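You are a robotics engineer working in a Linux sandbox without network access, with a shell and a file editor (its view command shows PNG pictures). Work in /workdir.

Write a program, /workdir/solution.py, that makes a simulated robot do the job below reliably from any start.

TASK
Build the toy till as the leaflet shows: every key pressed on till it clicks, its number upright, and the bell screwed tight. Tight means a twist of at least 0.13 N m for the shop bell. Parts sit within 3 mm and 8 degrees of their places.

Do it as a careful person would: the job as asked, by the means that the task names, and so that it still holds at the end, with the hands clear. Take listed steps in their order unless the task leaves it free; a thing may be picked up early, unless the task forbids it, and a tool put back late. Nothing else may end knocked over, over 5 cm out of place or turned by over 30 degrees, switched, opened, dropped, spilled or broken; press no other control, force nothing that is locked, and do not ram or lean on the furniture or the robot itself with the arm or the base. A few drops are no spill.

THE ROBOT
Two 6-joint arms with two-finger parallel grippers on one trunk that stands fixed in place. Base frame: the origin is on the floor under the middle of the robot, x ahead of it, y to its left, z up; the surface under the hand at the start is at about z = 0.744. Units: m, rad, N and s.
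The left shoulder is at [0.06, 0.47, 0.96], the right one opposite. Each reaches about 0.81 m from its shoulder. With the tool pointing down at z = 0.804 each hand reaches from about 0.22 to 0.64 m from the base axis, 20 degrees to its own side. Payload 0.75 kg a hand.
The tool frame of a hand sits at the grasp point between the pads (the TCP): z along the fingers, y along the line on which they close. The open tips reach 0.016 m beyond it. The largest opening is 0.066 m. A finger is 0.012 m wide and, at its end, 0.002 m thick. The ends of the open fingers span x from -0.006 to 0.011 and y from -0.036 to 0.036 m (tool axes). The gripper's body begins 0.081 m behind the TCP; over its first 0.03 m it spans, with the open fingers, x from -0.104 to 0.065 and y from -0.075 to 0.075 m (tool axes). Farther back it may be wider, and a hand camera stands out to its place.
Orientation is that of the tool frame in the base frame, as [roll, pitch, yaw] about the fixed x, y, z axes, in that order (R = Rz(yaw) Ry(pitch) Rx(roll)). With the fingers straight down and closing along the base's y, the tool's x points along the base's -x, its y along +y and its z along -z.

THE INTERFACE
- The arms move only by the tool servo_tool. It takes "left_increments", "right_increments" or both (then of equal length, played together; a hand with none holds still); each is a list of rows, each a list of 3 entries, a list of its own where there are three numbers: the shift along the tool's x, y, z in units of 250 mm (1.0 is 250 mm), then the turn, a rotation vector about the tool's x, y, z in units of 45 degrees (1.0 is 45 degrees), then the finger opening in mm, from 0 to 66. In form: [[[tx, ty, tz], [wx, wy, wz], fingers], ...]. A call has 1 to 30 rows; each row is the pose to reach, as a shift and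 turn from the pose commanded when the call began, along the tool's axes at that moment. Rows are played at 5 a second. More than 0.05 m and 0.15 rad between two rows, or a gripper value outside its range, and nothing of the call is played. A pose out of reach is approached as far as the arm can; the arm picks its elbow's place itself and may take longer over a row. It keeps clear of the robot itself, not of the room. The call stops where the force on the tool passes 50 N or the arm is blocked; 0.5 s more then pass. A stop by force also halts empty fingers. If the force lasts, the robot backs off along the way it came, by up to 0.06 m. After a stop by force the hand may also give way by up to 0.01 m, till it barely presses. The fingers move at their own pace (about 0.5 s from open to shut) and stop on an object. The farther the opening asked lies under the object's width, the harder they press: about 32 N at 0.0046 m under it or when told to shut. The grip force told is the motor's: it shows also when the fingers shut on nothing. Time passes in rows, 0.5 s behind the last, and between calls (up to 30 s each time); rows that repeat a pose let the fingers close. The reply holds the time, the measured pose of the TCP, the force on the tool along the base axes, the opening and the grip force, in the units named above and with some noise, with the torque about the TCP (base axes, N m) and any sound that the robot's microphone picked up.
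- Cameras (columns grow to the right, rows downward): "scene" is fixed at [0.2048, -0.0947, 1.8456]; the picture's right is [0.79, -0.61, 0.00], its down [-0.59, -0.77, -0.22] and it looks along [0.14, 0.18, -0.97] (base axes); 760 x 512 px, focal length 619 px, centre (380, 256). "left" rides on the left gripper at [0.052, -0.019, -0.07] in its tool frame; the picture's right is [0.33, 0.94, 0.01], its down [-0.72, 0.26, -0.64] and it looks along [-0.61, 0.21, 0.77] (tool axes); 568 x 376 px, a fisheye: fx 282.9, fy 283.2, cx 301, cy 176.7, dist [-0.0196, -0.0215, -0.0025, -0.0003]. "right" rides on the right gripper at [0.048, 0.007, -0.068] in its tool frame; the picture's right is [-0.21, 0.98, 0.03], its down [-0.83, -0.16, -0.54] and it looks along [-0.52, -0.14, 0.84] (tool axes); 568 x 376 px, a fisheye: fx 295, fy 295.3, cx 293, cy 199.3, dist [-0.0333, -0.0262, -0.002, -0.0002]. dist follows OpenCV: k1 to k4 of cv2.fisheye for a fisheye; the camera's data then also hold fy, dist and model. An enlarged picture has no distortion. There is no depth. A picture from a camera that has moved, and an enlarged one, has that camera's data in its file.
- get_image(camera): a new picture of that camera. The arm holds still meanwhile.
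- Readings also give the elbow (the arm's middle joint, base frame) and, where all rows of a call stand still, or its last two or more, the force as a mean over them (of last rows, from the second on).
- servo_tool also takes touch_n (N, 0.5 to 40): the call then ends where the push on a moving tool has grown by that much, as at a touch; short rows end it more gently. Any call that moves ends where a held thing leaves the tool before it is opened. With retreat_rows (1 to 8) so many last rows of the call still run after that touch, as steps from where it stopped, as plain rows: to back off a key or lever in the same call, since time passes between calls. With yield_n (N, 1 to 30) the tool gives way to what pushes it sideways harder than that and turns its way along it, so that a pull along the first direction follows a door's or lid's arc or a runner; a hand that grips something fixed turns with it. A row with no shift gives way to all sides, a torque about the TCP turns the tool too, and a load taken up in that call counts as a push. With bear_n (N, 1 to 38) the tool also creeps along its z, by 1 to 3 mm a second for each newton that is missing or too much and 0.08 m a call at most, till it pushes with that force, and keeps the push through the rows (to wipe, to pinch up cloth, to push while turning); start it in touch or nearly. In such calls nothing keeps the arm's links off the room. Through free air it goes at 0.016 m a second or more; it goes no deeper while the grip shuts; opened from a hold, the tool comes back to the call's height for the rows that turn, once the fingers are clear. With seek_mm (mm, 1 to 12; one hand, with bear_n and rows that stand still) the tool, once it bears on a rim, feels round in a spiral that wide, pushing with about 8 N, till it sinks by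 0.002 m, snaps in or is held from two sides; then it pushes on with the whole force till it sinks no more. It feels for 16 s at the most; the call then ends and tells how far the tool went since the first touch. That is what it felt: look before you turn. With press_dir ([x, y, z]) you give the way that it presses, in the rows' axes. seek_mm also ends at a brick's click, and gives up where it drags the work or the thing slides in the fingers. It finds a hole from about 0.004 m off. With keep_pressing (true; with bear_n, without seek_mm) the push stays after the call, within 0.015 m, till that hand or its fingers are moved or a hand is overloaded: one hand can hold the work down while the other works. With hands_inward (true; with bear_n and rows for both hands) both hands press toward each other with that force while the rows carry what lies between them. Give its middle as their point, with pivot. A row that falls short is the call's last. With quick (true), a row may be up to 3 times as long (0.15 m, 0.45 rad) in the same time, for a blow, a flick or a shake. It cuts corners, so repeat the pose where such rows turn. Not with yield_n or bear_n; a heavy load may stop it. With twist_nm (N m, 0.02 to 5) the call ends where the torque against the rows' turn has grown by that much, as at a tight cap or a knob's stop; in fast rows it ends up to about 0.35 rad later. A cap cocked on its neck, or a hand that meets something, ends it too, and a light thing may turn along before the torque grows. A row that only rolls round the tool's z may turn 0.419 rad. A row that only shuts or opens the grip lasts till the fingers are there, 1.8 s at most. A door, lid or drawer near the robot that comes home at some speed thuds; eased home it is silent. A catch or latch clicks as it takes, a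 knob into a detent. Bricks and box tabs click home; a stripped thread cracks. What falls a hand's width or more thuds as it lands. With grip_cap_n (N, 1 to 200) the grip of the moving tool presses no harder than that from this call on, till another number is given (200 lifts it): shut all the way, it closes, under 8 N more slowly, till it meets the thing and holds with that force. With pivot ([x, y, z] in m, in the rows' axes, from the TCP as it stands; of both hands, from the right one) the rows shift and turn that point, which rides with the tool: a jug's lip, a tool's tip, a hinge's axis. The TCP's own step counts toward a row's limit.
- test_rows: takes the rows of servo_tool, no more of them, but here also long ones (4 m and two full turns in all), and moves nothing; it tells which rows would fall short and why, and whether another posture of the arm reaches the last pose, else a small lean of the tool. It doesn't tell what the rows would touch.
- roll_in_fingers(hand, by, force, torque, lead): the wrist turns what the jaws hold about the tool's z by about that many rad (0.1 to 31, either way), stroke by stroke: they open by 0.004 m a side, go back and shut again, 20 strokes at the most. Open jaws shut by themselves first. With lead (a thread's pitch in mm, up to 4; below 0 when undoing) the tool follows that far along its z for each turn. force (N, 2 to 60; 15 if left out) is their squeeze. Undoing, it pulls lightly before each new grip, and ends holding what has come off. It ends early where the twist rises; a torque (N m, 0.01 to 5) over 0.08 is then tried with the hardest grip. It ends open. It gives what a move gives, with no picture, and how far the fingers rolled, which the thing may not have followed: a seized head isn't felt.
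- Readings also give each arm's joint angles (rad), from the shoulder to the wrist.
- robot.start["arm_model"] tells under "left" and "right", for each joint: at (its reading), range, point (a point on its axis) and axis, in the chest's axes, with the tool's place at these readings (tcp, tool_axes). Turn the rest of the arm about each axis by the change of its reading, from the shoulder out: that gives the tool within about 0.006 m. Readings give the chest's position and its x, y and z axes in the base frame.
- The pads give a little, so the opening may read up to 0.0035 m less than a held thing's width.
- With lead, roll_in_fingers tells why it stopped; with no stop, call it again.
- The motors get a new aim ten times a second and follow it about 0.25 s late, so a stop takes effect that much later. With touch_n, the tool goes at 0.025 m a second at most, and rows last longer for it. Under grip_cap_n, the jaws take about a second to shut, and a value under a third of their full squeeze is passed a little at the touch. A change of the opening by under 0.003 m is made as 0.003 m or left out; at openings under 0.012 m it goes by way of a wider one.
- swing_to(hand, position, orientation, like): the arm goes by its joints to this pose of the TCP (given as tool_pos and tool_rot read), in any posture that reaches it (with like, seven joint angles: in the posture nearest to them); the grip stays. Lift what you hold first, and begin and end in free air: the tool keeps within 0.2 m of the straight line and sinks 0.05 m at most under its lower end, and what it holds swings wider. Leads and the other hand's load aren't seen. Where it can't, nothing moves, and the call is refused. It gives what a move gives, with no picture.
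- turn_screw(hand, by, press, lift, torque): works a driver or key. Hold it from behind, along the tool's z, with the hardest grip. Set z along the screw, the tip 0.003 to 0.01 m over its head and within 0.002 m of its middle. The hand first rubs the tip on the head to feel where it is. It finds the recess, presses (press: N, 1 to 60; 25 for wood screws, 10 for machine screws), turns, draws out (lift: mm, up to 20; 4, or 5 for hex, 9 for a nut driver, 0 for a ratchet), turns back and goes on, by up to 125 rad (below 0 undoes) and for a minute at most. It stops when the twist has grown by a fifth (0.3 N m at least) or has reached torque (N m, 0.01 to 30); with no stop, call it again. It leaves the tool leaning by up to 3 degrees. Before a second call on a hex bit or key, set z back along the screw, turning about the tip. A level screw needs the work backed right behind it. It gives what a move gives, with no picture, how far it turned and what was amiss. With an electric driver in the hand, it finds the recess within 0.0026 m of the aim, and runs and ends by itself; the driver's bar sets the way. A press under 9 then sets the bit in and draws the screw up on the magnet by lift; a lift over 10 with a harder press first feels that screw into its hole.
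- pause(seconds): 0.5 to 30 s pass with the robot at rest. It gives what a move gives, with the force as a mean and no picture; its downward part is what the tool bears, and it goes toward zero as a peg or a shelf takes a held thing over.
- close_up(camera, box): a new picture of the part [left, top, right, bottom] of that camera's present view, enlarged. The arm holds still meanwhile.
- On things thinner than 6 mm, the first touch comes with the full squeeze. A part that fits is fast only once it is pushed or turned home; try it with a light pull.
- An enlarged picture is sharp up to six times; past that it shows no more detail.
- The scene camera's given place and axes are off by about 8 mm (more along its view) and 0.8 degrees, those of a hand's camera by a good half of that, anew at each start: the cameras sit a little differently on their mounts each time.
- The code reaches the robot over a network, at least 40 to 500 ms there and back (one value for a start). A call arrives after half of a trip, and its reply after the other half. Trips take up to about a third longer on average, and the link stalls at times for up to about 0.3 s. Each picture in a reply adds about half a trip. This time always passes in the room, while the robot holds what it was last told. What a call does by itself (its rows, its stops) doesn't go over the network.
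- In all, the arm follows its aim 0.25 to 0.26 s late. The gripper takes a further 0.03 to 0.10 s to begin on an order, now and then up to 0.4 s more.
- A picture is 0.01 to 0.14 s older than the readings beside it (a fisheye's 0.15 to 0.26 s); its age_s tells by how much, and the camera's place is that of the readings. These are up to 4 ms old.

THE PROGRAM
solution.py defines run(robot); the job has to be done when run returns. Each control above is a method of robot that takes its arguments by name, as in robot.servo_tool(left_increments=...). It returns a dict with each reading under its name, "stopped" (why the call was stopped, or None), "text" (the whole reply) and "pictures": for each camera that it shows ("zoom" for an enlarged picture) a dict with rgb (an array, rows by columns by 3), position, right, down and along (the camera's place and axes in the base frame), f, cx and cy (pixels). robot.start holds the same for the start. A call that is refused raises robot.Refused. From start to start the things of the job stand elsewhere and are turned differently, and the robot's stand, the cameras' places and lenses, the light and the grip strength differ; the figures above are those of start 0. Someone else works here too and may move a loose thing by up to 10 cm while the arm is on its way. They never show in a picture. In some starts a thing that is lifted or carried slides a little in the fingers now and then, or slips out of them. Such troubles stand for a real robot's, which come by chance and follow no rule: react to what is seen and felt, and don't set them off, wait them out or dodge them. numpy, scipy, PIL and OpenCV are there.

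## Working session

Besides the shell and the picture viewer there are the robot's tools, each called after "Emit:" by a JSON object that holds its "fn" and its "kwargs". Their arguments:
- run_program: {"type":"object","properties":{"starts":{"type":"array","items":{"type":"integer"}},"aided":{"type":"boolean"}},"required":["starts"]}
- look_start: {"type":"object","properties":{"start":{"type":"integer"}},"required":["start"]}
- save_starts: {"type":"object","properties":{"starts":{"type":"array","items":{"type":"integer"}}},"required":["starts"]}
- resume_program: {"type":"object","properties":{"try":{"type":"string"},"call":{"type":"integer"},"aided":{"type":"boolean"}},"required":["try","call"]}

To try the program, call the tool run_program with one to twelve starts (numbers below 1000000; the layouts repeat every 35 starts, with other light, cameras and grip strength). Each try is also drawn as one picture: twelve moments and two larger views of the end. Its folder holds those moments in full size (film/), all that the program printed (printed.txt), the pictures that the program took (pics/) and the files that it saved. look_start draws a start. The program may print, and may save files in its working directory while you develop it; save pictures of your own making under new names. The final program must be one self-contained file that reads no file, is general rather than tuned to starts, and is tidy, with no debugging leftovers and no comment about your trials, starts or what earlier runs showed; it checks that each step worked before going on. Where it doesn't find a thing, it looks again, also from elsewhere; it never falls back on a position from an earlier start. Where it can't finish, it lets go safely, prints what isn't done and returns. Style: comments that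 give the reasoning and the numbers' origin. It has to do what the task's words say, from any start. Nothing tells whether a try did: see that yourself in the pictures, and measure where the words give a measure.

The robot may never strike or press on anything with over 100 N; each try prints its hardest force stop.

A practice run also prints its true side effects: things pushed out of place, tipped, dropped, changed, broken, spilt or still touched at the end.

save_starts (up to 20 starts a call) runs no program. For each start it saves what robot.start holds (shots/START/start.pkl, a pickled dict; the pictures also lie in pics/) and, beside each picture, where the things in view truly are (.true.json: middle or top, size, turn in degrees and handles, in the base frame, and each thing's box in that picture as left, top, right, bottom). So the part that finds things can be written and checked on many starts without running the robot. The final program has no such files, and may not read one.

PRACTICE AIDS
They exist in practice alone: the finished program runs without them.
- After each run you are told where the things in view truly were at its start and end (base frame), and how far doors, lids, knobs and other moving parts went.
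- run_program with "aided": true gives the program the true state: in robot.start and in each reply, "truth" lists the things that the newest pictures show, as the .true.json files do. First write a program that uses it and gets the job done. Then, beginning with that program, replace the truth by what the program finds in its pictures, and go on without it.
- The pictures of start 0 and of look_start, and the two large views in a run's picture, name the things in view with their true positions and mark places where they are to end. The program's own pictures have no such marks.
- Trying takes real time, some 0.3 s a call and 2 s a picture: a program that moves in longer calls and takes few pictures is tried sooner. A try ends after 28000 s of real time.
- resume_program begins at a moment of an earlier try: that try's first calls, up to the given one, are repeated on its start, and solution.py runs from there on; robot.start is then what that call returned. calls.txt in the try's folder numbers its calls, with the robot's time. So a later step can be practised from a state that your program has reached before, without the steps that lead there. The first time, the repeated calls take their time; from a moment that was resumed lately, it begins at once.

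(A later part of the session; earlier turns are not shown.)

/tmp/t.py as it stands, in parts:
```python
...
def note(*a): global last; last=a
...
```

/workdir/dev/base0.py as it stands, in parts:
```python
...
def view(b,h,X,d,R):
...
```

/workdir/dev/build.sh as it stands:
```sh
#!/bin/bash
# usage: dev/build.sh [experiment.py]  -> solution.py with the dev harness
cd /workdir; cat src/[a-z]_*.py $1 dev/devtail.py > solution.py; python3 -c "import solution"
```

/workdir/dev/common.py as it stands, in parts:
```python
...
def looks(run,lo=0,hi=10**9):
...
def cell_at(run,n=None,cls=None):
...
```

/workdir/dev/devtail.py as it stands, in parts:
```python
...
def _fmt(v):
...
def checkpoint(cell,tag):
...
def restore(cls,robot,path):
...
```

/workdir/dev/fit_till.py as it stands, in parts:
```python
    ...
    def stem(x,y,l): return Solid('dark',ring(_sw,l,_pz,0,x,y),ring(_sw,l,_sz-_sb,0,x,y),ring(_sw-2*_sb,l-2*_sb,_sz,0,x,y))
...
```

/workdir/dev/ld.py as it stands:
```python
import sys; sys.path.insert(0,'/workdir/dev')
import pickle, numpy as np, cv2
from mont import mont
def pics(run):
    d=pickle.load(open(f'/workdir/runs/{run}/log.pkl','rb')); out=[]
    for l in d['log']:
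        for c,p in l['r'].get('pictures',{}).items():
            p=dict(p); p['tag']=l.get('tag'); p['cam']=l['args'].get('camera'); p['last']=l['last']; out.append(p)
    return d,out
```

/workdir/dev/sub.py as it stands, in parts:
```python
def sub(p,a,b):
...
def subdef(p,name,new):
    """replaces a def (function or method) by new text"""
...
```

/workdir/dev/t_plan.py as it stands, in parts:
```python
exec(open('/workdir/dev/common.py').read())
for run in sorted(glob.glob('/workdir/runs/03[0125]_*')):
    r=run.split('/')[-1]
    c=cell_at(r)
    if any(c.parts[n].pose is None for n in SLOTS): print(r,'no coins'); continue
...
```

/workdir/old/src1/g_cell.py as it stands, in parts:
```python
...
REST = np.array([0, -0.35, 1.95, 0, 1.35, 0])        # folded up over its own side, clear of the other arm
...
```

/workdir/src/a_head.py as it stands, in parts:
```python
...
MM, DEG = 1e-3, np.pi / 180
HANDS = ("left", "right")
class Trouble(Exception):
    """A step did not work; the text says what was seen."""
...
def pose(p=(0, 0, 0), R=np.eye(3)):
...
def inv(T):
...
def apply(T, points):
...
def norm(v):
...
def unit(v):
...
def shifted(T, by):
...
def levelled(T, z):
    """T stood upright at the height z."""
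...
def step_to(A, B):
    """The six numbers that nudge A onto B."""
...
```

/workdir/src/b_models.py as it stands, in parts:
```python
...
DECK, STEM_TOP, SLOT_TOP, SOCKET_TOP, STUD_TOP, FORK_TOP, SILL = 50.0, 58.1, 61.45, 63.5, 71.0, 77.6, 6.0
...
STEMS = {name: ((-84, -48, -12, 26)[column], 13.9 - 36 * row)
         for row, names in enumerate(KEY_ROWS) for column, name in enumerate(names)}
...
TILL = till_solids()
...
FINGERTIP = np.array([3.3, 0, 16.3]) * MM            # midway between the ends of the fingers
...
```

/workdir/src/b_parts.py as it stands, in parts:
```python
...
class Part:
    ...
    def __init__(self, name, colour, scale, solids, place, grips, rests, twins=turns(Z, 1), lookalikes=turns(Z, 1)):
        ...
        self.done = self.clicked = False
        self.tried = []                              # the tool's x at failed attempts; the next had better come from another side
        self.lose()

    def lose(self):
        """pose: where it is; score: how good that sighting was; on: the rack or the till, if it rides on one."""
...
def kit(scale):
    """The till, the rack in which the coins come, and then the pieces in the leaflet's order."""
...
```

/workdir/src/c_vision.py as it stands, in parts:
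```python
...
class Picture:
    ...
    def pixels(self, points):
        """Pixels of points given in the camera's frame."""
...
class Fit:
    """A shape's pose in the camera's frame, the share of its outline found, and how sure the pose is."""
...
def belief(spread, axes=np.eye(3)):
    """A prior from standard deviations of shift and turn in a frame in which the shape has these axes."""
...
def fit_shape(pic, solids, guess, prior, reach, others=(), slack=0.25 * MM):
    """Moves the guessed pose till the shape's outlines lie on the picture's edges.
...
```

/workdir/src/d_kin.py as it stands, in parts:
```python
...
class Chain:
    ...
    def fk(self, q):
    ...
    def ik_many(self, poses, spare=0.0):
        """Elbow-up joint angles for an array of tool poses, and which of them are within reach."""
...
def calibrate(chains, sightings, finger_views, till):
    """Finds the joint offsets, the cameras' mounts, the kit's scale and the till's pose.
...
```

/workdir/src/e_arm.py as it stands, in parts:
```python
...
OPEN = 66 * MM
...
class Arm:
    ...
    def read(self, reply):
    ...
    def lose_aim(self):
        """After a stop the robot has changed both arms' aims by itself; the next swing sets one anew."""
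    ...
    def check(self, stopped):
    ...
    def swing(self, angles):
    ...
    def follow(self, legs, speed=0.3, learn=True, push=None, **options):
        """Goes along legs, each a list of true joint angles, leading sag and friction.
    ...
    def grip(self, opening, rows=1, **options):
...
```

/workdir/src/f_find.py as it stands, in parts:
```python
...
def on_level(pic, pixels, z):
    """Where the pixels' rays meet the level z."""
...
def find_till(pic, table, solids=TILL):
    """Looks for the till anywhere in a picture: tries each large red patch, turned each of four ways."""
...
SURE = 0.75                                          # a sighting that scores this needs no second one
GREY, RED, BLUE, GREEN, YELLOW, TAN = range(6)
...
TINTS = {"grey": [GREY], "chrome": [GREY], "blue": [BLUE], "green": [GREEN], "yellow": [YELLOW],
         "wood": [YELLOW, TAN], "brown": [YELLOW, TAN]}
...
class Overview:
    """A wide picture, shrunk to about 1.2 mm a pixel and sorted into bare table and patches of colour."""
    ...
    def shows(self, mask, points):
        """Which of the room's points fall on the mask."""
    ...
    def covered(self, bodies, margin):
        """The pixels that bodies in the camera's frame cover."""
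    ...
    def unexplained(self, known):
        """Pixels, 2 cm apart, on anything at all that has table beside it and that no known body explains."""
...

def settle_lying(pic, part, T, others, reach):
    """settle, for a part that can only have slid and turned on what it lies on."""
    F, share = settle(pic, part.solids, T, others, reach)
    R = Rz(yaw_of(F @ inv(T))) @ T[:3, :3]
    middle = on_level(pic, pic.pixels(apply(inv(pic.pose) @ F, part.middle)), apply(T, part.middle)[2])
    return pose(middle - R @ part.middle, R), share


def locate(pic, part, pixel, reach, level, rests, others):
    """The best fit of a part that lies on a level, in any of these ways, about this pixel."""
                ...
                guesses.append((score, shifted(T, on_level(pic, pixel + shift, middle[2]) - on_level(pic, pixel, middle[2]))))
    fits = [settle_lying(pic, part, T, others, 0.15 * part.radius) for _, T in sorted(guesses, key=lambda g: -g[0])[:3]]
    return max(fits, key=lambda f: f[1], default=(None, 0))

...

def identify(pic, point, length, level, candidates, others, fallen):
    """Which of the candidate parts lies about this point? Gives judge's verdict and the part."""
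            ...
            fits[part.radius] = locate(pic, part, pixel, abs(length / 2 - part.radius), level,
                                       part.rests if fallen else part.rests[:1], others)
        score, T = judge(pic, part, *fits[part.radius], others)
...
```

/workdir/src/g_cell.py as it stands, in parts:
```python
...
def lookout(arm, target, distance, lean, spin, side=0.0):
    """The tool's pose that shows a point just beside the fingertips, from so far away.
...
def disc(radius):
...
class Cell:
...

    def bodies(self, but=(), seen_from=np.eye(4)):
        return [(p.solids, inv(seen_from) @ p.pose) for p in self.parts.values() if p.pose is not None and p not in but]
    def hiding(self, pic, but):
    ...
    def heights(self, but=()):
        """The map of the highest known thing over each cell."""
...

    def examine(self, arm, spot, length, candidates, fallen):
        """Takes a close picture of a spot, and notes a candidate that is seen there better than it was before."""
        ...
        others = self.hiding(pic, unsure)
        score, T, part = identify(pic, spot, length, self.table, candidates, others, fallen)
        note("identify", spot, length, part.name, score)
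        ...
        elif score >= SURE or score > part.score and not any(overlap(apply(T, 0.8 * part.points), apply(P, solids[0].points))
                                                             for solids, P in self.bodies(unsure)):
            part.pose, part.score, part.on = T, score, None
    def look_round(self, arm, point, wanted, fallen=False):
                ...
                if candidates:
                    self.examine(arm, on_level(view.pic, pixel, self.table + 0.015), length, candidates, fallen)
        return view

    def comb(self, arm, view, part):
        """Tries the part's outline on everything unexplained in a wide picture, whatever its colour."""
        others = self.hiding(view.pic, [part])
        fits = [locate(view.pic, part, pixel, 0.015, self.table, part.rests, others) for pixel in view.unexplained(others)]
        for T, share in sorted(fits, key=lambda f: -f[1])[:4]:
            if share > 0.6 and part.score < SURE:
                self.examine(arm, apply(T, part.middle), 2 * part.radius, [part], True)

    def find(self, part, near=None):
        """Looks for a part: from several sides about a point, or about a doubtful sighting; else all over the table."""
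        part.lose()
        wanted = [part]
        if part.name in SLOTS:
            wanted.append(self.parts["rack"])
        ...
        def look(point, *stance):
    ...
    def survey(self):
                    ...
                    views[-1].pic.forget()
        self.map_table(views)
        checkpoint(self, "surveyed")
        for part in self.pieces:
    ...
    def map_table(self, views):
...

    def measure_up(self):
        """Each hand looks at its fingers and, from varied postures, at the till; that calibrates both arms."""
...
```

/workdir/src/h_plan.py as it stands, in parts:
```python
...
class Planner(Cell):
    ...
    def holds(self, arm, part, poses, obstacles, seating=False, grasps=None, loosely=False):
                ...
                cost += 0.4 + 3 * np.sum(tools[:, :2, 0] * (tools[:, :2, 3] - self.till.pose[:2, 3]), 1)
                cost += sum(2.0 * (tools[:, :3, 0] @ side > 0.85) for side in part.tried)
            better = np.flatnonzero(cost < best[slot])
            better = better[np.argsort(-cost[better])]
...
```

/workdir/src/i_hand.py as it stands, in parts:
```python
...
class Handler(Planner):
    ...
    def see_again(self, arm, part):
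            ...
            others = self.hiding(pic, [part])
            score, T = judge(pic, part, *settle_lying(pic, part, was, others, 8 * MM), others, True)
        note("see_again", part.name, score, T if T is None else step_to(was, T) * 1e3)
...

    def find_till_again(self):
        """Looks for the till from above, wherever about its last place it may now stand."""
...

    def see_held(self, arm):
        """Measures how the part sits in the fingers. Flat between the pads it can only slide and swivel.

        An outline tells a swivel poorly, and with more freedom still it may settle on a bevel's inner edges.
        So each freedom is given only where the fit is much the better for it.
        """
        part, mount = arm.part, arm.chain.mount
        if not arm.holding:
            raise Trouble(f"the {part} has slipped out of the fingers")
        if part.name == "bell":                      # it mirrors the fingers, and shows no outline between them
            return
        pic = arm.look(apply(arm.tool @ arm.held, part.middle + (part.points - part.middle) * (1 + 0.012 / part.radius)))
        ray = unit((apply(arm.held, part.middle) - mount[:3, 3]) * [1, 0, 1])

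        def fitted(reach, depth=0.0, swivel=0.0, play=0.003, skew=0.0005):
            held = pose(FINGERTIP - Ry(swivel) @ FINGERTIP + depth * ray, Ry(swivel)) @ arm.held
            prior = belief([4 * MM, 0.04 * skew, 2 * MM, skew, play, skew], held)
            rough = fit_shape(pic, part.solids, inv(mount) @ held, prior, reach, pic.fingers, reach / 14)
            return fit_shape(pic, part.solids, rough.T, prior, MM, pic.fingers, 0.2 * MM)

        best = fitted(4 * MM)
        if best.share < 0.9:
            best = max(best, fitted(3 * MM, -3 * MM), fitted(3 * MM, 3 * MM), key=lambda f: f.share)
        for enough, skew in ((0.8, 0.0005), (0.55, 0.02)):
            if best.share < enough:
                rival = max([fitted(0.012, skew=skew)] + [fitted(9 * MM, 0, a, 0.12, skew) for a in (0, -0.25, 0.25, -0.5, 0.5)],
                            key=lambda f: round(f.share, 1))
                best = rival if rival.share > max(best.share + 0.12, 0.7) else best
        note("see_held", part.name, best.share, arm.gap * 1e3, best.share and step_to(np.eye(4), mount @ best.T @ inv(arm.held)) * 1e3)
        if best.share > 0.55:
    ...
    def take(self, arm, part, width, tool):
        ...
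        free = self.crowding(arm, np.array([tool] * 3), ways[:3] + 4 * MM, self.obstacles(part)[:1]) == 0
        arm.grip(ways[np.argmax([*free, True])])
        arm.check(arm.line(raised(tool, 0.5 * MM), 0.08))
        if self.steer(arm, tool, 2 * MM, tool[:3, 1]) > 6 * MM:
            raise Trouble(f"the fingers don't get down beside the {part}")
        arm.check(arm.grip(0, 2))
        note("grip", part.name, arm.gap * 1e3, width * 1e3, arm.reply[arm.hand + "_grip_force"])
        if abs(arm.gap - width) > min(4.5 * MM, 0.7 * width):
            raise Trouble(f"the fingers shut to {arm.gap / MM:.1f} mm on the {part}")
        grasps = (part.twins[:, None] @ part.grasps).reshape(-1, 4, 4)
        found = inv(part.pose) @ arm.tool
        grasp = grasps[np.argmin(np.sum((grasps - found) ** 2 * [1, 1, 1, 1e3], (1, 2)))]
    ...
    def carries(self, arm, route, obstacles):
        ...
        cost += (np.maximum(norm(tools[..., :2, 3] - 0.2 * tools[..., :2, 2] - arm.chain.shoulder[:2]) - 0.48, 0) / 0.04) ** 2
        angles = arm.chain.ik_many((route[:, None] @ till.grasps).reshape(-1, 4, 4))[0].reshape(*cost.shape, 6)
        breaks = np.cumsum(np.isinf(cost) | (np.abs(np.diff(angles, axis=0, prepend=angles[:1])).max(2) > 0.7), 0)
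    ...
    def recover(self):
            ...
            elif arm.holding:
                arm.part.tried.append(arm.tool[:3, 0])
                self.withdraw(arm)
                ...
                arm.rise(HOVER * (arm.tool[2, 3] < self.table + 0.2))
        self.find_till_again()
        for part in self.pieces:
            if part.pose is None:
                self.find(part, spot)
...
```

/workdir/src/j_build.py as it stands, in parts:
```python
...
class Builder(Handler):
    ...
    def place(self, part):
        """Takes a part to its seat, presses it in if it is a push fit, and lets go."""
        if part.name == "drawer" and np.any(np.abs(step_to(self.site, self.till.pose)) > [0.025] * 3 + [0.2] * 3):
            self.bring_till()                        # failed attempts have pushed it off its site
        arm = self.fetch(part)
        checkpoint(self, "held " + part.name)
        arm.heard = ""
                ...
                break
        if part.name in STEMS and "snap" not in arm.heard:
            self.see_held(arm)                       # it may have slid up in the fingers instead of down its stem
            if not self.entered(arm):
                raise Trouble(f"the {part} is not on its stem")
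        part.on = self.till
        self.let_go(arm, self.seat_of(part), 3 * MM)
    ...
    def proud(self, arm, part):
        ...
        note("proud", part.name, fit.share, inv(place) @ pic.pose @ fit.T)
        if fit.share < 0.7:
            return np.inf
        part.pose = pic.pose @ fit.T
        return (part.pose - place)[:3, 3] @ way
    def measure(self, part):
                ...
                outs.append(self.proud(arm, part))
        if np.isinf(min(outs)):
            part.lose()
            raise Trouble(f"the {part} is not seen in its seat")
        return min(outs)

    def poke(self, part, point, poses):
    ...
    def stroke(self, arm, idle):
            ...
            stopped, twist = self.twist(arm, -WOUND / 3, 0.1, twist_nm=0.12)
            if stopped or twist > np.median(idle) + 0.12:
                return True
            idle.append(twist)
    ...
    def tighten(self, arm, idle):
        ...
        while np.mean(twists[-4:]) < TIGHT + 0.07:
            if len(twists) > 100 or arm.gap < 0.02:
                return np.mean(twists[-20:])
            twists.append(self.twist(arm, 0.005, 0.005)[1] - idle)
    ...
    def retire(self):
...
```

```bash
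cd /workdir && grep -h " proud [0-9t]" runs/03[1256]_*/notes.txt | awk '$5>=0.7{gsub("<","",$6); x=$6<0?-$6:$6; y=$7<0?-$7:$7; print (x>y?x:y)}' | sort -n | tail -6 | xargs; cat > /tmp/e.py <<'E'
exec(open('/workdir/dev/sub.py').read())
subdef('i_hand','see_held','''
    def see_held(self, arm):
        """Measures how the part sits in the fingers, and tells whether it was seen there.

        Flat between the pads it is taken to slide, not to swivel: given that freedom, an outline settles on a bevel's inner edges.
        """
        part, mount = arm.part, arm.chain.mount
        if not arm.holding:
            raise Trouble(f"the {part} has slipped out of the fingers")
        if part.name == "bell":                      # it mirrors the fingers, and shows no outline between them
            return False
        pic = arm.look(apply(arm.tool @ arm.held, part.middle + (part.points - part.middle) * (1 + 0.012 / part.radius)))
        ray = unit((apply(arm.held, part.middle) - mount[:3, 3]) * [1, 0, 1])

        def fitted(reach, depth):
            held = shifted(arm.held, depth * ray)
            prior = belief([4 * MM, 0.2 * MM, 2 * MM, 0.005, 0.003, 0.005], held)
            rough = fit_shape(pic, part.solids, inv(mount) @ held, prior, reach, pic.fingers, reach / 14)
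            return fit_shape(pic, part.solids, rough.T, prior, MM, pic.fingers, 0.2 * MM)

        best = fitted(4 * MM, 0)
        if best.share < 0.85:                        # it may have slid farther; that has to fit clearly better
            rival = max(fitted(3 * MM, -3 * MM), fitted(3 * MM, 3 * MM), fitted(9 * MM, 0), key=lambda f: f.share)
            best = rival if rival.share > max(best.share + 0.12, 0.8) else best
        note("see_held", part.name, best.share, arm.gap * 1e3, best.share and step_to(np.eye(4), mount @ best.T @ inv(arm.held)) * 1e3)
        if best.share > 0.55:
            arm.held = mount @ best.T
        return best.share > 0.7
''')
sub('j_build','''        if part.name in STEMS and "snap" not in arm.heard:
            self.see_held(arm)                       # it may have slid up in the fingers instead of down its stem
            if not self.entered(arm):
                raise Trouble(f"the {part} is not on its stem")
''','''        # A key that hasn't clicked may have slid up in the fingers instead of down its stem.
        if part.name in STEMS and "snap" not in arm.heard and not (self.see_held(arm) and abs(self.standing_out(arm)) < 4 * MM):
            raise Trouble(f"the {part} is not on its stem")
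''')
sub('j_build','''        if fit.share < 0.7:
            return np.inf
''','''        if fit.share < 0.7 or part.name in STEMS and norm((pic.pose @ fit.T - place)[:2, 3]) > 2 * MM:
            return np.inf
''')
sub('j_build','''        if np.isinf(min(outs)):
            part.lose()
            raise Trouble(f"the {part} is not seen in its seat")
        return min(outs)
''','''        if np.isfinite(min(outs)) or part.clicked:   # where the camera fails, the click has to do
            return np.nan_to_num(min(outs), posinf=0)
        part.lose()
        raise Trouble(f"the {part} is not seen in its seat")
''')
# bell: stop when the pads walk off
sub('j_build','''            if len(twists) > 100 or arm.gap < 0.02:
''','''            if len(twists) > 100 or arm.gap < arm.span - 2.5 * MM:
''')
sub('j_build','''            arm.check(arm.grip(0, 2))
            twist = self.stroke(arm, idle) and arm.gap > 0.02 and self.tighten(arm, np.median(idle))
''','''            arm.check(arm.grip(0, 2))
            arm.span = bell.widths[0] - 2 * MM       # the pads give that much; a smaller gap means that they are slipping off
            twist = self.stroke(arm, idle) and self.tighten(arm, np.median(idle))
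''')
sub('j_build','''            if stopped or twist > np.median(idle) + 0.12:
''','''            if stopped or twist > np.median(idle) + 0.12 or arm.gap < arm.span - 2.5 * MM:
''')
# failed picks
sub('h_plan','''                cost += sum(2.0 * (tools[:, :3, 0] @ side > 0.85) for side in part.tried)
''','''            cost += sum(2.0 * (tools[:, :3, 0] @ T[:3, 0] > 0.85) * (norm((tools - T)[:, :2, 3]) < 0.05) for T in part.tried)
''')
sub('b_parts',"the tool's x at failed attempts","the tool's poses at failed attempts")
sub('i_hand','arm.part.tried.append(arm.tool[:3, 0])','arm.part.tried.append(arm.tool)')
sub('i_hand','''        arm.grip(ways[np.argmax([*free, True])])
''','''        arm.grip(ways[np.argmax([*free, True])])
        part.tried.append(tool)
''')
sub('i_hand','''        grasps = (part.twins[:, None] @ part.grasps).reshape(-1, 4, 4)
        found =''','''        part.tried.pop()
        grasps = (part.twins[:, None] @ part.grasps).reshape(-1, 4, 4)
        found =''')
# the till's own shape
sub('i_hand','''        angles = arm.chain.ik_many((route[:, None]''','''        some = np.isfinite(cost).any(0)
        own = [(cv2.dilate(self.heights(self.pieces), disc(2 * MM)), np.inf)]             # a leaning hand may meet the till itself
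        cost[:, some] += self.crowding(arm, till.pose @ till.grasps[some], till.widths[some] + 4 * LEEWAY, own)
        angles = arm.chain.ik_many((route[:, None]''')
sub('j_build','''        if part.name == "drawer" and np.any(''','''        if part.name in ("drawer", "bell") and np.any(''')
sub('j_build','''# failed attempts have pushed it off its site''','''# it has been pushed off its site, and its stems are still free''')
# calibration
subdef('g_cell','measure_up','''
    def circle_till(self, arm):
        """Looks at the till from varied postures, and at the fingers. Gives the sightings, and the best fit of the fingers."""
        till, sightings, fingers = self.first_sight(arm), [], Fit(None)
        for distance, lean, spin, side in ((0.38, 25, -120, 10), (0.25, 0, -70, -20), (0.36, 50, -25, 20), (0.25, 0, 0, 0),
                                           (0.40, 20, 35, -25), (0.25, 10, 80, 20), (0.30, 40, 130, -10)):
            middle = apply(till, [0, 0, DECK * MM])
            views = [lookout(arm, middle, distance, (lean + more) * DEG, spin * DEG, side * DEG) for more in range(0, 45, 5)]
            angles, ok = arm.chain.ik_many(np.array(views), 0.02)
            ok &= np.array([apply(T, FINGERTIP)[2] for T in views]) > self.table + 0.125
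            if not ok.any():
                continue
            arm.follow([angles[ok][:1]])
            pic = arm.look(apply(till, TILL[0].points * 1.25))
            fit = Fit(inv(pic.pose) @ till)
            for reach, slack in ((0.05, 2 * MM), (0.012, MM), (0.003, 0.25 * MM)):
                fit = fit_shape(pic, TILL, fit.T, belief([0.03] * 3 + [0.1] * 3), reach, pic.fingers, slack)
            if fit.share < 0.75:
                fit = find_till(pic, till[2, 3])
            if fit.share > 0.75:
                sightings.append((arm.hand, arm.q, fit))
                till = pic.pose @ fit.T
            if fingers.share < 0.97:
                fingers = max(self.see_fingers(arm), fingers, key=lambda f: f.share)
                arm.chain.mount = inv(fingers.T)
        arm.follow([[REST]])
        return sightings, fingers

    def measure_up(self):
        """Calibrates both arms on the till. Its views agree to a misfit of 1 or so, unless it has been moved between them."""
        chains = {hand: arm.chain for hand, arm in self.arms.items()}
        for allowed in (1.3, 1.8, 2.5):
            for arm in self.arms.values():
                arm.chain.offsets, arm.chain.mount = np.zeros(6), arm.chain.told_mount
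                arm.swing(REST)
            sightings, fingers = zip(*map(self.circle_till, self.arms.values()))
            if min(map(len, sightings)) < 4 or min(fit.share for fit in fingers) < 0.85:
                continue
            hand, q, fit = sightings[-1][-1]
            till = levelled(chains[hand].fk(q) @ chains[hand].mount @ fit.T, self.table)
            till, scale, misfit = calibrate(chains, sum(sightings, []), dict(zip(HANDS, fingers)), till)
            note("calibrated", list(map(len, sightings)), scale, misfit, till, [c.offsets * 1e3 for c in chains.values()])
            if misfit < allowed:
                self.parts, self.scale, self.table = kit(scale), scale, till[2, 3]
                self.till.pose, self.till.score = till, 1.0
                return
        raise Trouble("the cameras could not be calibrated")
''')
# move built / find_till_again into Cell
import re
s=open('/workdir/src/i_hand.py').read()
def cut(name):
    global s
    m=re.search(r'    def '+name+r'\(.*?\n\n(?=    (def|@))',s,re.S); s=s.replace(m[0],''); return m[0]
t=cut('built')+cut('find_till_again'); open('/workdir/src/i_hand.py','w').write(s)
sub('g_cell','    def examine(',t+'    def examine(')
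sub('g_cell','''        self.map_table(views)
        checkpoint(self, "surveyed")''','''        self.find_till_again()
        self.map_table(views)
        checkpoint(self, "surveyed")''')
# deck search
subdef('g_cell','comb','''
    def comb(self, arm, view, part):
        """Tries the part's outline on everything unexplained on the table, and on all of its colour that is on the till's deck or stems."""
        pic, others = view.pic, self.hiding(view.pic, [part])
        deck = apply(self.till.pose, np.mgrid[-96:97:16, -72:73:16, DECK:DECK + 11:10].reshape(3, -1).T * MM * self.scale)
        alike = np.isin(view.tints, TINTS[part.colour]) & ~view.covered(self.hiding(pic, [part, self.till]), 2)
        trials = [(pixel, self.table) for pixel in view.unexplained(others)]
        trials += [(pic.pixels(apply(inv(pic.pose), spot + 8 * MM * Z)), spot[2]) for spot in deck[view.shows(alike, deck + 8 * MM * Z)]]
        fits = [(*locate(pic, part, pixel, 0.015, level, part.rests, others), level) for pixel, level in trials]
        for T, share, level in sorted(fits, key=lambda f: -f[1])[:4]:
            if share > 0.6 and part.score < SURE:
                self.examine(arm, apply(T, part.middle), level, 2 * part.radius, [part], True)
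''')
sub('g_cell','def examine(self, arm, spot, length,','def examine(self, arm, spot, level, length,')
sub('g_cell','identify(pic, spot, length, self.table, candidates','identify(pic, spot, length, level, candidates')
sub('g_cell','self.examine(arm, on_level(view.pic, pixel, self.table + 0.015), length,','self.examine(arm, on_level(view.pic, pixel, self.table + 0.015), self.table, length,')
sub('g_cell','for solids, P in self.bodies(unsure)):','for solids, P in self.bodies(unsure + [self.till] * (level > self.table))):')
E
python3 /tmp/e.py && sed -i 's/\[self.till\] \* (level > self.table)/[self.till] * int(level > self.table)/' src/g_cell.py && sed -i "s/03\[0125\]_\*/03[56]_*/; s/^    c=cell_at(r)/    if not glob.glob(run+'\/cp\/*'): continue\n    c=cell_at(r)/" dev/t_plan.py && OMP_NUM_THREADS=1 python3 dev/t_plan.py; grep CHECKP runs/036_start113/notes.txt | tail -3
```

```text
0.8 0.9 1.0 1.1 1.3 2.2
87 13 16 13 r 380.0 -20.0 739.5 y-165.0 2.6s 4 8 0 3 2 total | left | 0| 9+1
88 10 18 13 r 360.0 -0.0 740.2 y180.0 3.5s 4 total 7 9 3 8 roll | left | -0| 5+1
89 13 22 13 l 400.0 -0.0 738.9 y-150.0 3.9s 4 2 total 7 5 6 1 bell | left | 0| display+1
90 12 14 13 r 360.0 -0.0 747.6 y180.0 2.3s 2 6 total 4 9 3 1 7 5 0 | left | 21|
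91 23 47 8 l 420.0 20.0 728.3 y180.0 5.3s 4 total 5 7 3 6 9 roll 1 bell | left | 14| 2+1
92 6 8 13 r 360.0 -0.0 740.9 y180.0 1.9s 1 2 6 8 9 | left | 0|
93 9 11 13 r 340.0 -0.0 745.4 y180.0 2.4s 6 9 5 0 3 total 7 4 1 | left | -0|
94 8 12 13 r 360.0 -0.0 733.5 y180.0 2.2s 7 4 2 5 9 | left | 0|
13 25 39 9 r 420.0 -20.0 743.2 y-150.0 4.0s 4 9 8 5 1 2 3 6 post | left | -0|
26 23 47 8 l 420.0 20.0 729.6 y180.0 4.8s 4 total 5 7 3 6 9 roll 1 bell | left | 14| 2+1
68 8 10 13 l 360.0 40.0 738.0 y180.0 1.7s 0 2 6 total | left | 90|
69 10 15 13 l 360.0 20.0 738.7 y180.0 3.1s 1 9 7 bell post roll | left | 0| total+1
95 15 26 8 l 400.0 20.0 739.7 y-165.0 3.7s 3 1 2 0 5 4 8 9 | left | -0|
97 11 16 13 r 380.0 20.0 729.0 y-165.0 3.4s 9 8 5 4 0 7 roll bell | left | 0| 2+1
98 19 22 13 l 400.0 20.0 731.2 y180.0 2.8s 0 total 8 5 2 7 6 3 bell roll | left | 160|
#804 1031s CHECKPOINT held 0
#824 1057s CHECKPOINT before total
#834 1070s CHECKPOINT held total
```

```bash
cd /workdir && cat > /tmp/x.py <<'E'
def run(robot):
    c = restore(Builder, robot, '/workdir/runs/036_start113/cp/834.pkl')
    for a in c.arms.values(): a.part=None; a.opening=OPEN; a.lose_aim()
    c.busy=max(c.arms.values(),key=lambda a:norm(a.angles-REST)).hand
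    p=c.parts['total']; p.lose()
    c.recover()
    c.persist(c.fit,p)
    c.retire()
E
dev/build.sh /tmp/x.py
```

```text
(no output)
```

Emit:
{"fn": "resume_program", "kwargs": {"try": "036_start113", "call": 881}}

```text
start 113: the program ran to its end; ended at 1462 s after 97 calls; force stops 0; side effects: none; picture: runs/037_start113/film.png
truly, at the start (base frame, m): till body middle [0.598, -0.096, 0.783], turned -69.0 degrees; cash insert middle [0.577, 0.301, 0.76], turned -165.0 degrees; display post middle [0.38, -0.157, 0.777], turned 24.0 degrees; price display middle [0.328, -0.277, 0.763], turned 108.0 degrees; paper roll middle [0.612, -0.407, 0.758], turned 0.0 degrees; gold play coin middle [0.42, -0.418, 0.764], turned -76.0 degrees; silver play coin middle [0.395, -0.32, 0.762], turned -76.0 degrees; brown play coin middle [0.408, -0.37, 0.76], turned 104.0 degrees; number five key middle [0.308, 0.069, 0.75], turned 85.0 degrees; number seven key middle [0.466, 0.205, 0.75], turned -82.0 degrees; number two key middle [0.428, 0.007, 0.75], turned -4.0 degrees; number nine key middle [0.322, 0.167, 0.75], turned -89.0 degrees; number one key middle [0.394, 0.069, 0.75], turned 62.0 degrees; number zero key middle [0.46, 0.312, 0.75], turned 95.0 degrees; number eight key middle [0.478, 0.099, 0.75], turned -157.0 degrees; number three key middle [0.437, -0.074, 0.75], turned 16.0 degrees
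truly, at the end (base frame, m): till body middle [0.415, -0.03, 0.783], turned -151.0 degrees; cash insert middle [0.397, 0.004, 0.766], turned -151.0 degrees; display post middle [0.311, -0.173, 0.777], turned 90.0 degrees; price display middle [0.328, -0.277, 0.763], turned 108.0 degrees; paper roll middle [0.612, -0.407, 0.758], turned 0.0 degrees; gold play coin middle [0.42, -0.418, 0.764], turned -76.0 degrees; silver play coin middle [0.395, -0.32, 0.762], turned -76.0 degrees; brown play coin middle [0.408, -0.37, 0.76], turned 104.0 degrees; number five key middle [0.449, 0.016, 0.803], turned -151.0 degrees; number seven key middle [0.501, 0.001, 0.803], turned -151.0 degrees; number two key middle [0.43, 0.05, 0.803], turned -151.0 degrees; number nine key middle [0.433, -0.036, 0.803], turned -151.0 degrees; number one key middle [0.464, 0.069, 0.803], turned -151.0 degrees; number zero key middle [0.36, 0.012, 0.803], turned -151.0 degrees; number eight key middle [0.467, -0.018, 0.803], turned -152.0 degrees; number three key middle [0.396, 0.031, 0.803], turned -151.0 degrees
EXC aise Trouble(f"the {part} is not to be found")
<run_path>.Trouble: the key total is not to be found

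real 399 s, cpu 214 s, 150 MB
```

```bash
cd /workdir && dev/build.sh; cat runs/037*/notes.txt | grep -v "judge\|see_till\|steer" | cut -c1-130 | head -60
```

```text
#840 1147s find_till_again 0.87 <419.1 -28.4 741.7 y-151.3 t0.3>
#849 1181s identify [0.43 -0.04 0.8] 0.07 total 0
#850 1181s identify [0.25 -0.23 0.75] 0.07 total 0
#855 1198s identify [0.34 -0.28 0.75] 0.07 total 0
#869 1263s identify [0.38 0.04 0.75] 0.07 total 0
#892 1342s identify [0.31 0.5 0.75] 0.07 total 0
#898 1377s identify [0.32 -0.72 0.75] 0.07 total 0
#899 1377s identify [0.32 -0.72 0.75] 0.07 total 0
#900 1377s identify [0.3 -0.72 0.75] 0.07 total 0
#901 1377s identify [0.33 -0.72 0.75] 0.07 total 0
#908 1411s identify [0.58 0.51 0.76] 0.08 total 0
#914 1421s identify [0.65 -0.71 0.75] 0.07 total 0
#915 1421s identify [0.68 -0.72 0.75] 0.07 total 0
#916 1421s identify [0.66 -0.72 0.75] 0.07 total 0
#917 1421s identify [0.65 -0.72 0.75] 0.07 total 0
#922 1431s identify [0.46 0.51 0.75] 0.07 total 0
#923 1431s identify [0.44 0.51 0.75] 0.07 total 0
#926 1452s identify [0.28 0.75 0.75] 0.07 total 0
#927 1452s identify [0.28 0.73 0.75] 0.07 total 0
#928 1452s identify [0.61 0.51 0.75] 0.07 total 0
#929 1452s identify [0.58 0.51 0.75] 0.07 total 0
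#931 1462s find total 0 None
#931 1462s Traceback (most recent call last):
  File "solution.py", line 2376, in run
    try: _run(_Rec(robot))
         ~~~~^^^^^^^^^^^^^
  File "solution.py", line 2313, in run
    c.recover()
    ~~~~~~~~~^^
  File "solution.py", line 1964, in recover
    self.find(part, spot)
    ~~~~~~~~~^^^^^^^^^^^^
  File "solution.py", line 1348, in find
    raise Trouble(f"the {part} is not to be found")
<run_path>.Trouble: the key total is not to be found
```

```bash
cd /workdir && grep judge runs/037*/notes.txt | head -3; OMP_NUM_THREADS=1 python3 dev/show.py 037_113 3 0.6 841-854
```

```text
#849 1181s judge total <427.5 -38.2 803.3 y118.2 t0.0> 0.62 0.58 0.87 0.95
#922 1431s judge total <454.8 508.1 751.3 y90.3 t0.0> 0.69 0.49 0.97 0.09
#923 1431s judge total <440.4 507.9 751.3 y90.2 t0.0> 0.65 0.74 0.97 0.07
```

View /tmp/a.png

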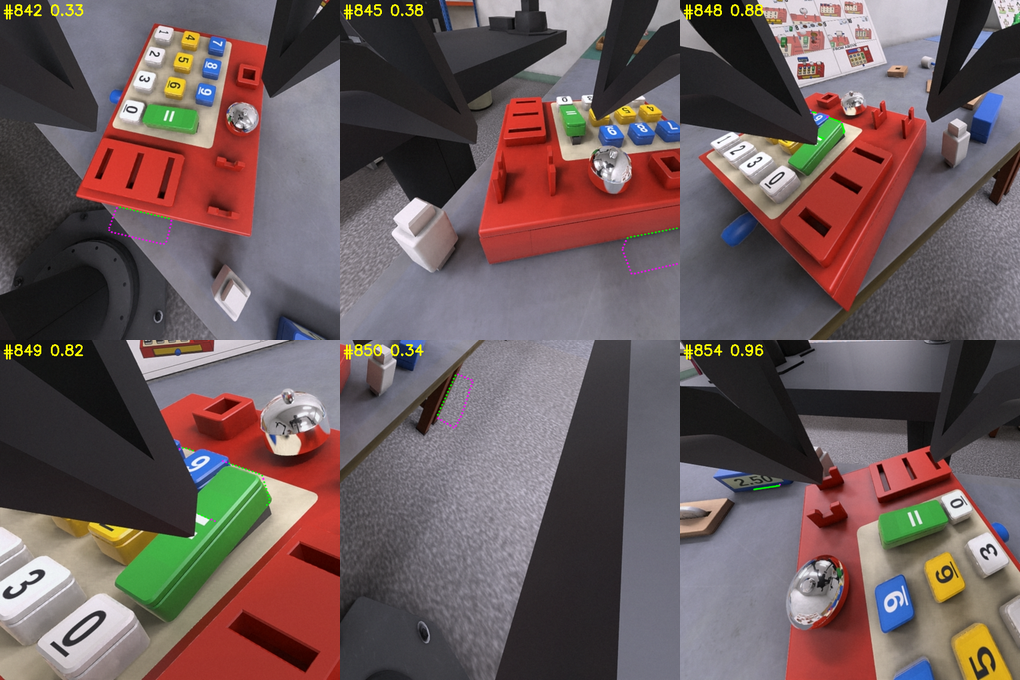

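```bash
cd /workdir && cat > /tmp/e.py <<'E'
exec(open('/workdir/dev/sub.py').read())
subdef('f_find','settle','''
def settle(pic, solids, T, others, reach, leaning=False):
    """Fits a shape that is at rest near pose T. Gives its pose and the share of its outline found.

    The cameras' tilt is good to 0.01 rad, and their height is better known than a small outline tells it;
    only a shape that may be leaning on something is given more freedom.
    """
    radius = max(norm(solid.points[:, :2]).max() for solid in solids)
    height, tilt = (3 * MM, 0.12) if leaning else (0.015 * radius, 0.01)
    for slack in (0.8 * MM, 0.3 * MM):
        spread = max(reach, 3 * MM)
        prior = belief([spread, spread, height, tilt, tilt, min(spread / radius, 0.2)], T)
        fit = fit_shape(pic, solids, inv(pic.pose) @ T, prior, reach, others, slack)
        T, reach = pic.pose @ fit.T, 1.5 * MM
    return T, fit.share
''')
sub('f_find','''def settle_lying(pic, part, T, others, reach):
    """settle, for a part that can only have slid and turned on what it lies on."""
    F, share = settle(pic, part.solids, T, others, reach)
''','''def settle_lying(pic, part, T, others, reach, leaning=False):
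    """settle, for a part that, unless it is leaning, can only have slid and turned on what it lies on."""
    F, share = settle(pic, part.solids, T, others, reach, leaning)
''')
sub('f_find','''    return pose(middle - R @ part.middle, R), share
''','''    return F if leaning else pose(middle - R @ part.middle, R), share
''')
sub('f_find','def locate(pic, part, pixel, reach, level, rests, others):','def locate(pic, part, pixel, reach, level, rests, others, leaning):')
sub('f_find','''others, 0.15 * part.radius) for _, T''','''others, 0.15 * part.radius, leaning) for _, T''')
sub('f_find','candidates, others, fallen):','candidates, others, fallen, leaning):')
sub('f_find','part.rests[:1], others)','part.rests[:1], others, leaning)')
sub('g_cell','identify(pic, spot, length, level, candidates, others, fallen)','identify(pic, spot, length, level, candidates, others, fallen, level > self.table)')
sub('g_cell','part.rests, others), level)','part.rests, others, level > self.table), level)')
sub('g_cell','DECK:DECK + 11:10]','DECK + 4:DECK + 5]')
sub('g_cell',"that is on the till's deck or stems","that has fallen on the till")
sub('i_hand','settle_lying(pic, part, was, others, 8 * MM), others','settle_lying(pic, part, was, others, 8 * MM, self.astray(part)), others')
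sub('g_cell','''    def bodies(self''','''    def astray(self, part):
        """Whether a part lies loose on the till, where it may lean on a stem."""
        return part.on is None and apply(part.pose, part.points)[:, 2].min() > self.table + 0.03

    def bodies(self''')
sub('j_build','''        arm = self.fetch(part)
''','''        if self.astray(part):                        # how it leans isn't sure; on the table it rights itself
            self.fetch(part, park=True)
        arm = self.fetch(part)
''')
E
python3 /tmp/e.py; cat > /tmp/p.py <<'E'
exec(open('/workdir/dev/common.py').read())
c=cell_at('036_start113',834); part=c.parts['total']; out=[]
note=lambda *a:a[0]=='judge' and print('   ',*map(_fmt,a))
for p in looks('037_start113',840,862):
    if p.n not in (840,842,845,848,854,857,860): continue
    part.lose()
    class A:
        def look_at(s,*a): return p
    t0=time.time(); c.comb(A(),Overview(p,c.table),part); print(p.n,part.score,_fmt(part.pose),time.time()-t0)
E
OMP_NUM_THREADS=1 python3 /tmp/p.py
```

```text
840 0.0 None 35.78711128234863
842 0.0 None 15.343737840652466
845 0.0 None 8.895802736282349
848 0.0 None 11.379519701004028
    judge total <337.0 -271.0 754.4 y17.1 t90.0> 0.76 0.48 0 0.98
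854 0.0 None 4.528491497039795
860 0.0 None 1.6439666748046875
```

```bash
cd /workdir && cat > /tmp/p.py <<'E'
exec(open('/workdir/dev/common.py').read())
c=cell_at('036_start113',834); part=c.parts['total']; out=[]
print(_fmt(c.till.pose),DECK)
for p in looks('037_start113',840,862):
    if p.n not in (840,842,845,854): continue
    part.lose(); view=Overview(p,c.table); self=c; pic=p
    deck = apply(self.till.pose, np.mgrid[-96:97:16, -72:73:16, DECK+4:DECK + 5].reshape(3, -1).T * MM * self.scale)
    alike = np.isin(view.tints, TINTS[part.colour]) & ~view.covered(self.hiding(pic, [part, self.till]), 2)
    S=deck[view.shows(alike, deck + 8 * MM * Z)]; print(p.n,len(S))
    im=p.rgb.copy(); others=self.hiding(pic,[part])
    for spot in S:
        T,s=locate(pic,part,pic.pixels(apply(inv(pic.pose), spot + 8 * MM * Z)),.015,spot[2],part.rests,others,True); print('  ',_fmt(T),s)
E
OMP_NUM_THREADS=1 python3 /tmp/p.py
```

```text
<420.3 -28.9 743.0 y-151.3 t0.3> 50.0
840 0
842 0
845 0
854 0
```

```bash
cd /workdir && cat > /tmp/p.py <<'E'
exec(open('/workdir/dev/common.py').read())
c=cell_at('036_start113',834); part=c.parts['total']; out=[]
for p in looks('037_start113',842,842):
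    part.lose(); view=Overview(p,c.table); self=c; pic=p
    deck = apply(self.till.pose, np.mgrid[-96:97:16, -72:73:16, DECK+4:DECK + 5].reshape(3, -1).T * MM * self.scale)
    print(deck.shape,deck[:2]*1e3,(view.tints==GREEN).mean(),view.covered(self.hiding(pic, [part, self.till]), 2).mean(),view.shows(view.tints==GREEN,deck).sum(),view.hidden.mean())
    for q in c.parts.values():
        if q.pose is not None: print(q.name,view.covered([(q.solids,inv(p.pose)@q.pose)],2).mean().round(2),end='; ')
E
OMP_NUM_THREADS=1 python3 /tmp/p.py
```

```text
(130, 3) [[473.3  88.  801.4]
 [481.5  73.  801.4]] 0.010278218607419162 0.31536401507637374 8 0.14915195397738543
till 0.26; rack 0.0; drawer 0.12; bell 0.01; 7 0.0; 8 0.01; 9 0.01; 4 0.0; 5 0.01; 6 0.01; 1 0.01; 2 0.01; 3 0.01; 0 0.01; brown 0.0; silver 0.0; gold 0.0; roll 0.0; post 0.02; display 0.01; 
```

```bash
cd /workdir && sed -i 's/self.hiding(pic, \[part, self.till\]), 2)/self.hiding(pic, [part, self.till, self.parts["drawer"]]), 2)/' src/g_cell.py; cat > /tmp/x.py <<'E'
def run(robot):
    c = restore(Builder, robot, '/workdir/runs/036_start113/cp/834.pkl')
    for a in c.arms.values(): a.part=None; a.opening=OPEN; a.lose_aim()
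    c.busy=max(c.arms.values(),key=lambda a:norm(a.angles-REST)).hand
    p=c.parts['total']; p.lose()
    c.recover()
    c.persist(c.fit,p)
    c.retire()
E
cat > /tmp/p.py <<'E'
exec(open('/workdir/dev/common.py').read())
c=cell_at('036_start113',834); part=c.parts['total']; out=[]
for p in looks('037_start113',840,862):
    if p.n not in (842,845,854): continue
    part.lose()
    class A:
        def look_at(s,*a): return p
    t0=time.time(); c.comb(A(),Overview(p,c.table),part); print(p.n,part.score,_fmt(part.pose),time.time()-t0)
E
OMP_NUM_THREADS=1 python3 /tmp/p.py; dev/build.sh /tmp/x.py
```

```text
842 0.8093094198327315 <387.9 -27.0 804.2 y29.0 t10.4> 17.50186800956726
845 0.0 None 9.513111352920532
854 0.0 None 6.099082946777344
```

Emit:
{"fn": "resume_program", "kwargs": {"try": "036_start113", "call": 881}}

```text
start 113: the program ran to its end; ended at 1221 s after 53 calls; force stops 0; side effects: none; picture: runs/038_start113/film.png
truly, at the start (base frame, m): till body middle [0.598, -0.096, 0.783], turned -69.0 degrees; cash insert middle [0.577, 0.301, 0.76], turned -165.0 degrees; display post middle [0.38, -0.157, 0.777], turned 24.0 degrees; price display middle [0.328, -0.277, 0.763], turned 108.0 degrees; paper roll middle [0.612, -0.407, 0.758], turned 0.0 degrees; gold play coin middle [0.42, -0.418, 0.764], turned -76.0 degrees; silver play coin middle [0.395, -0.32, 0.762], turned -76.0 degrees; brown play coin middle [0.408, -0.37, 0.76], turned 104.0 degrees; number five key middle [0.308, 0.069, 0.75], turned 85.0 degrees; number seven key middle [0.466, 0.205, 0.75], turned -82.0 degrees; number two key middle [0.428, 0.007, 0.75], turned -4.0 degrees; number nine key middle [0.322, 0.167, 0.75], turned -89.0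 degrees; number one key middle [0.394, 0.069, 0.75], turned 62.0 degrees; number zero key middle [0.46, 0.312, 0.75], turned 95.0 degrees; number eight key middle [0.478, 0.099, 0.75], turned -157.0 degrees; number three key middle [0.437, -0.074, 0.75], turned 16.0 degrees
truly, at the end (base frame, m): till body middle [0.414, -0.03, 0.783], turned -151.0 degrees; cash insert middle [0.397, 0.004, 0.766], turned -151.0 degrees; display post middle [0.311, -0.173, 0.777], turned 90.0 degrees; price display middle [0.328, -0.277, 0.763], turned 108.0 degrees; paper roll middle [0.612, -0.407, 0.758], turned 0.0 degrees; gold play coin middle [0.42, -0.418, 0.764], turned -76.0 degrees; silver play coin middle [0.395, -0.32, 0.762], turned -76.0 degrees; brown play coin middle [0.408, -0.37, 0.76], turned 104.0 degrees; number five key middle [0.448, 0.016, 0.803], turned -151.0 degrees; number seven key middle [0.501, 0.001, 0.803], turned -151.0 degrees; number two key middle [0.43, 0.05, 0.803], turned -151.0 degrees; number nine key middle [0.433, -0.037, 0.803], turned -151.0 degrees; number one key middle [0.463, 0.068, 0.803], turned -151.0 degrees; number zero key middle [0.36, 0.011, 0.803], turned -151.0 degrees; number eight key middle [0.467, -0.018, 0.803], turned -152.0 degrees; number three key middle [0.396, 0.031, 0.803], turned -151.0 degrees
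real 82 s, cpu 18 s, 163 MB
```

```bash
cd /workdir && dev/build.sh; cat runs/038*/notes.txt | grep -v "judge\|see_till\|steer\|identify" | cut -c1-130 | head -40
```

```text
#840 1148s find_till_again 0.87 <419.5 -28.8 741.7 y-151.3 t0.3>
#843 1150s find total 0.85 <387.7 -27.0 804.9 y27.6 t14.0>
#845 1168s see_again post 1 [0.24 -0.2 0 0 0 2.7]
#845 1168s plan total right 0.2 3.2 <387.2 -25.7 817.8 y-62.5 t171.5> <436.0 -212.0 751.3 y0.0 t0.0>
#847 1171s see_again total 0.87 [-1.3 -0.81 3.1 -4.1 -14.6 5.8]
#851 1176s grip total 21.6 22.5 32.8
#853 1178s see_held total 0.97 21.6 [0.16 0.02 -0.38 -1.4 -1.6 -13.8]
#856 1183s see_held total 0.95 21.6 [0.08 0.03 -0.29 1.7 -1 0.3]
#857 1183s set_down 0
#858 1185s down [0.4 0.3 0.21]
#862 1190s plan total right 0.05 0.77 <436.0 -208.7 763.8 y-90.0 t180.0> None
#864 1192s see_again total 0.89 [0.1 -1.3 0 0 0 -2.8]
#867 1196s grip total 21.4 22.5 32.7
#869 1198s see_held total 0.98 21.4 [-1 -0.05 2.9 1.4 6 5]
#869 1198s CHECKPOINT held total
#872 1202s see_held total 0.96 21.4 [-0.17 0.02 0.28 2 5.1 -0.27]
#878 1211s   REPLY servo_tool [heard: snap]
#878 1211s slide_in total 2 <-0.1 -0.9 -0.9 y-179.8 t0.3>
#884 1216s proud total 0.83 <0.1 0.2 -1.1 y0.2 t0.0>
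```

```bash
cd /workdir && sed -i "s/        if self.astray(part):                        # how it leans isn't sure; on the table it rights itself/        if self.astray(part) and part.name not in SLOTS:           # how it leans isn't sure; on the table it rights itself/" src/j_build.py && dev/build.sh && rm -rf runs/037_* runs/038_*
```

```text
(no output)
```

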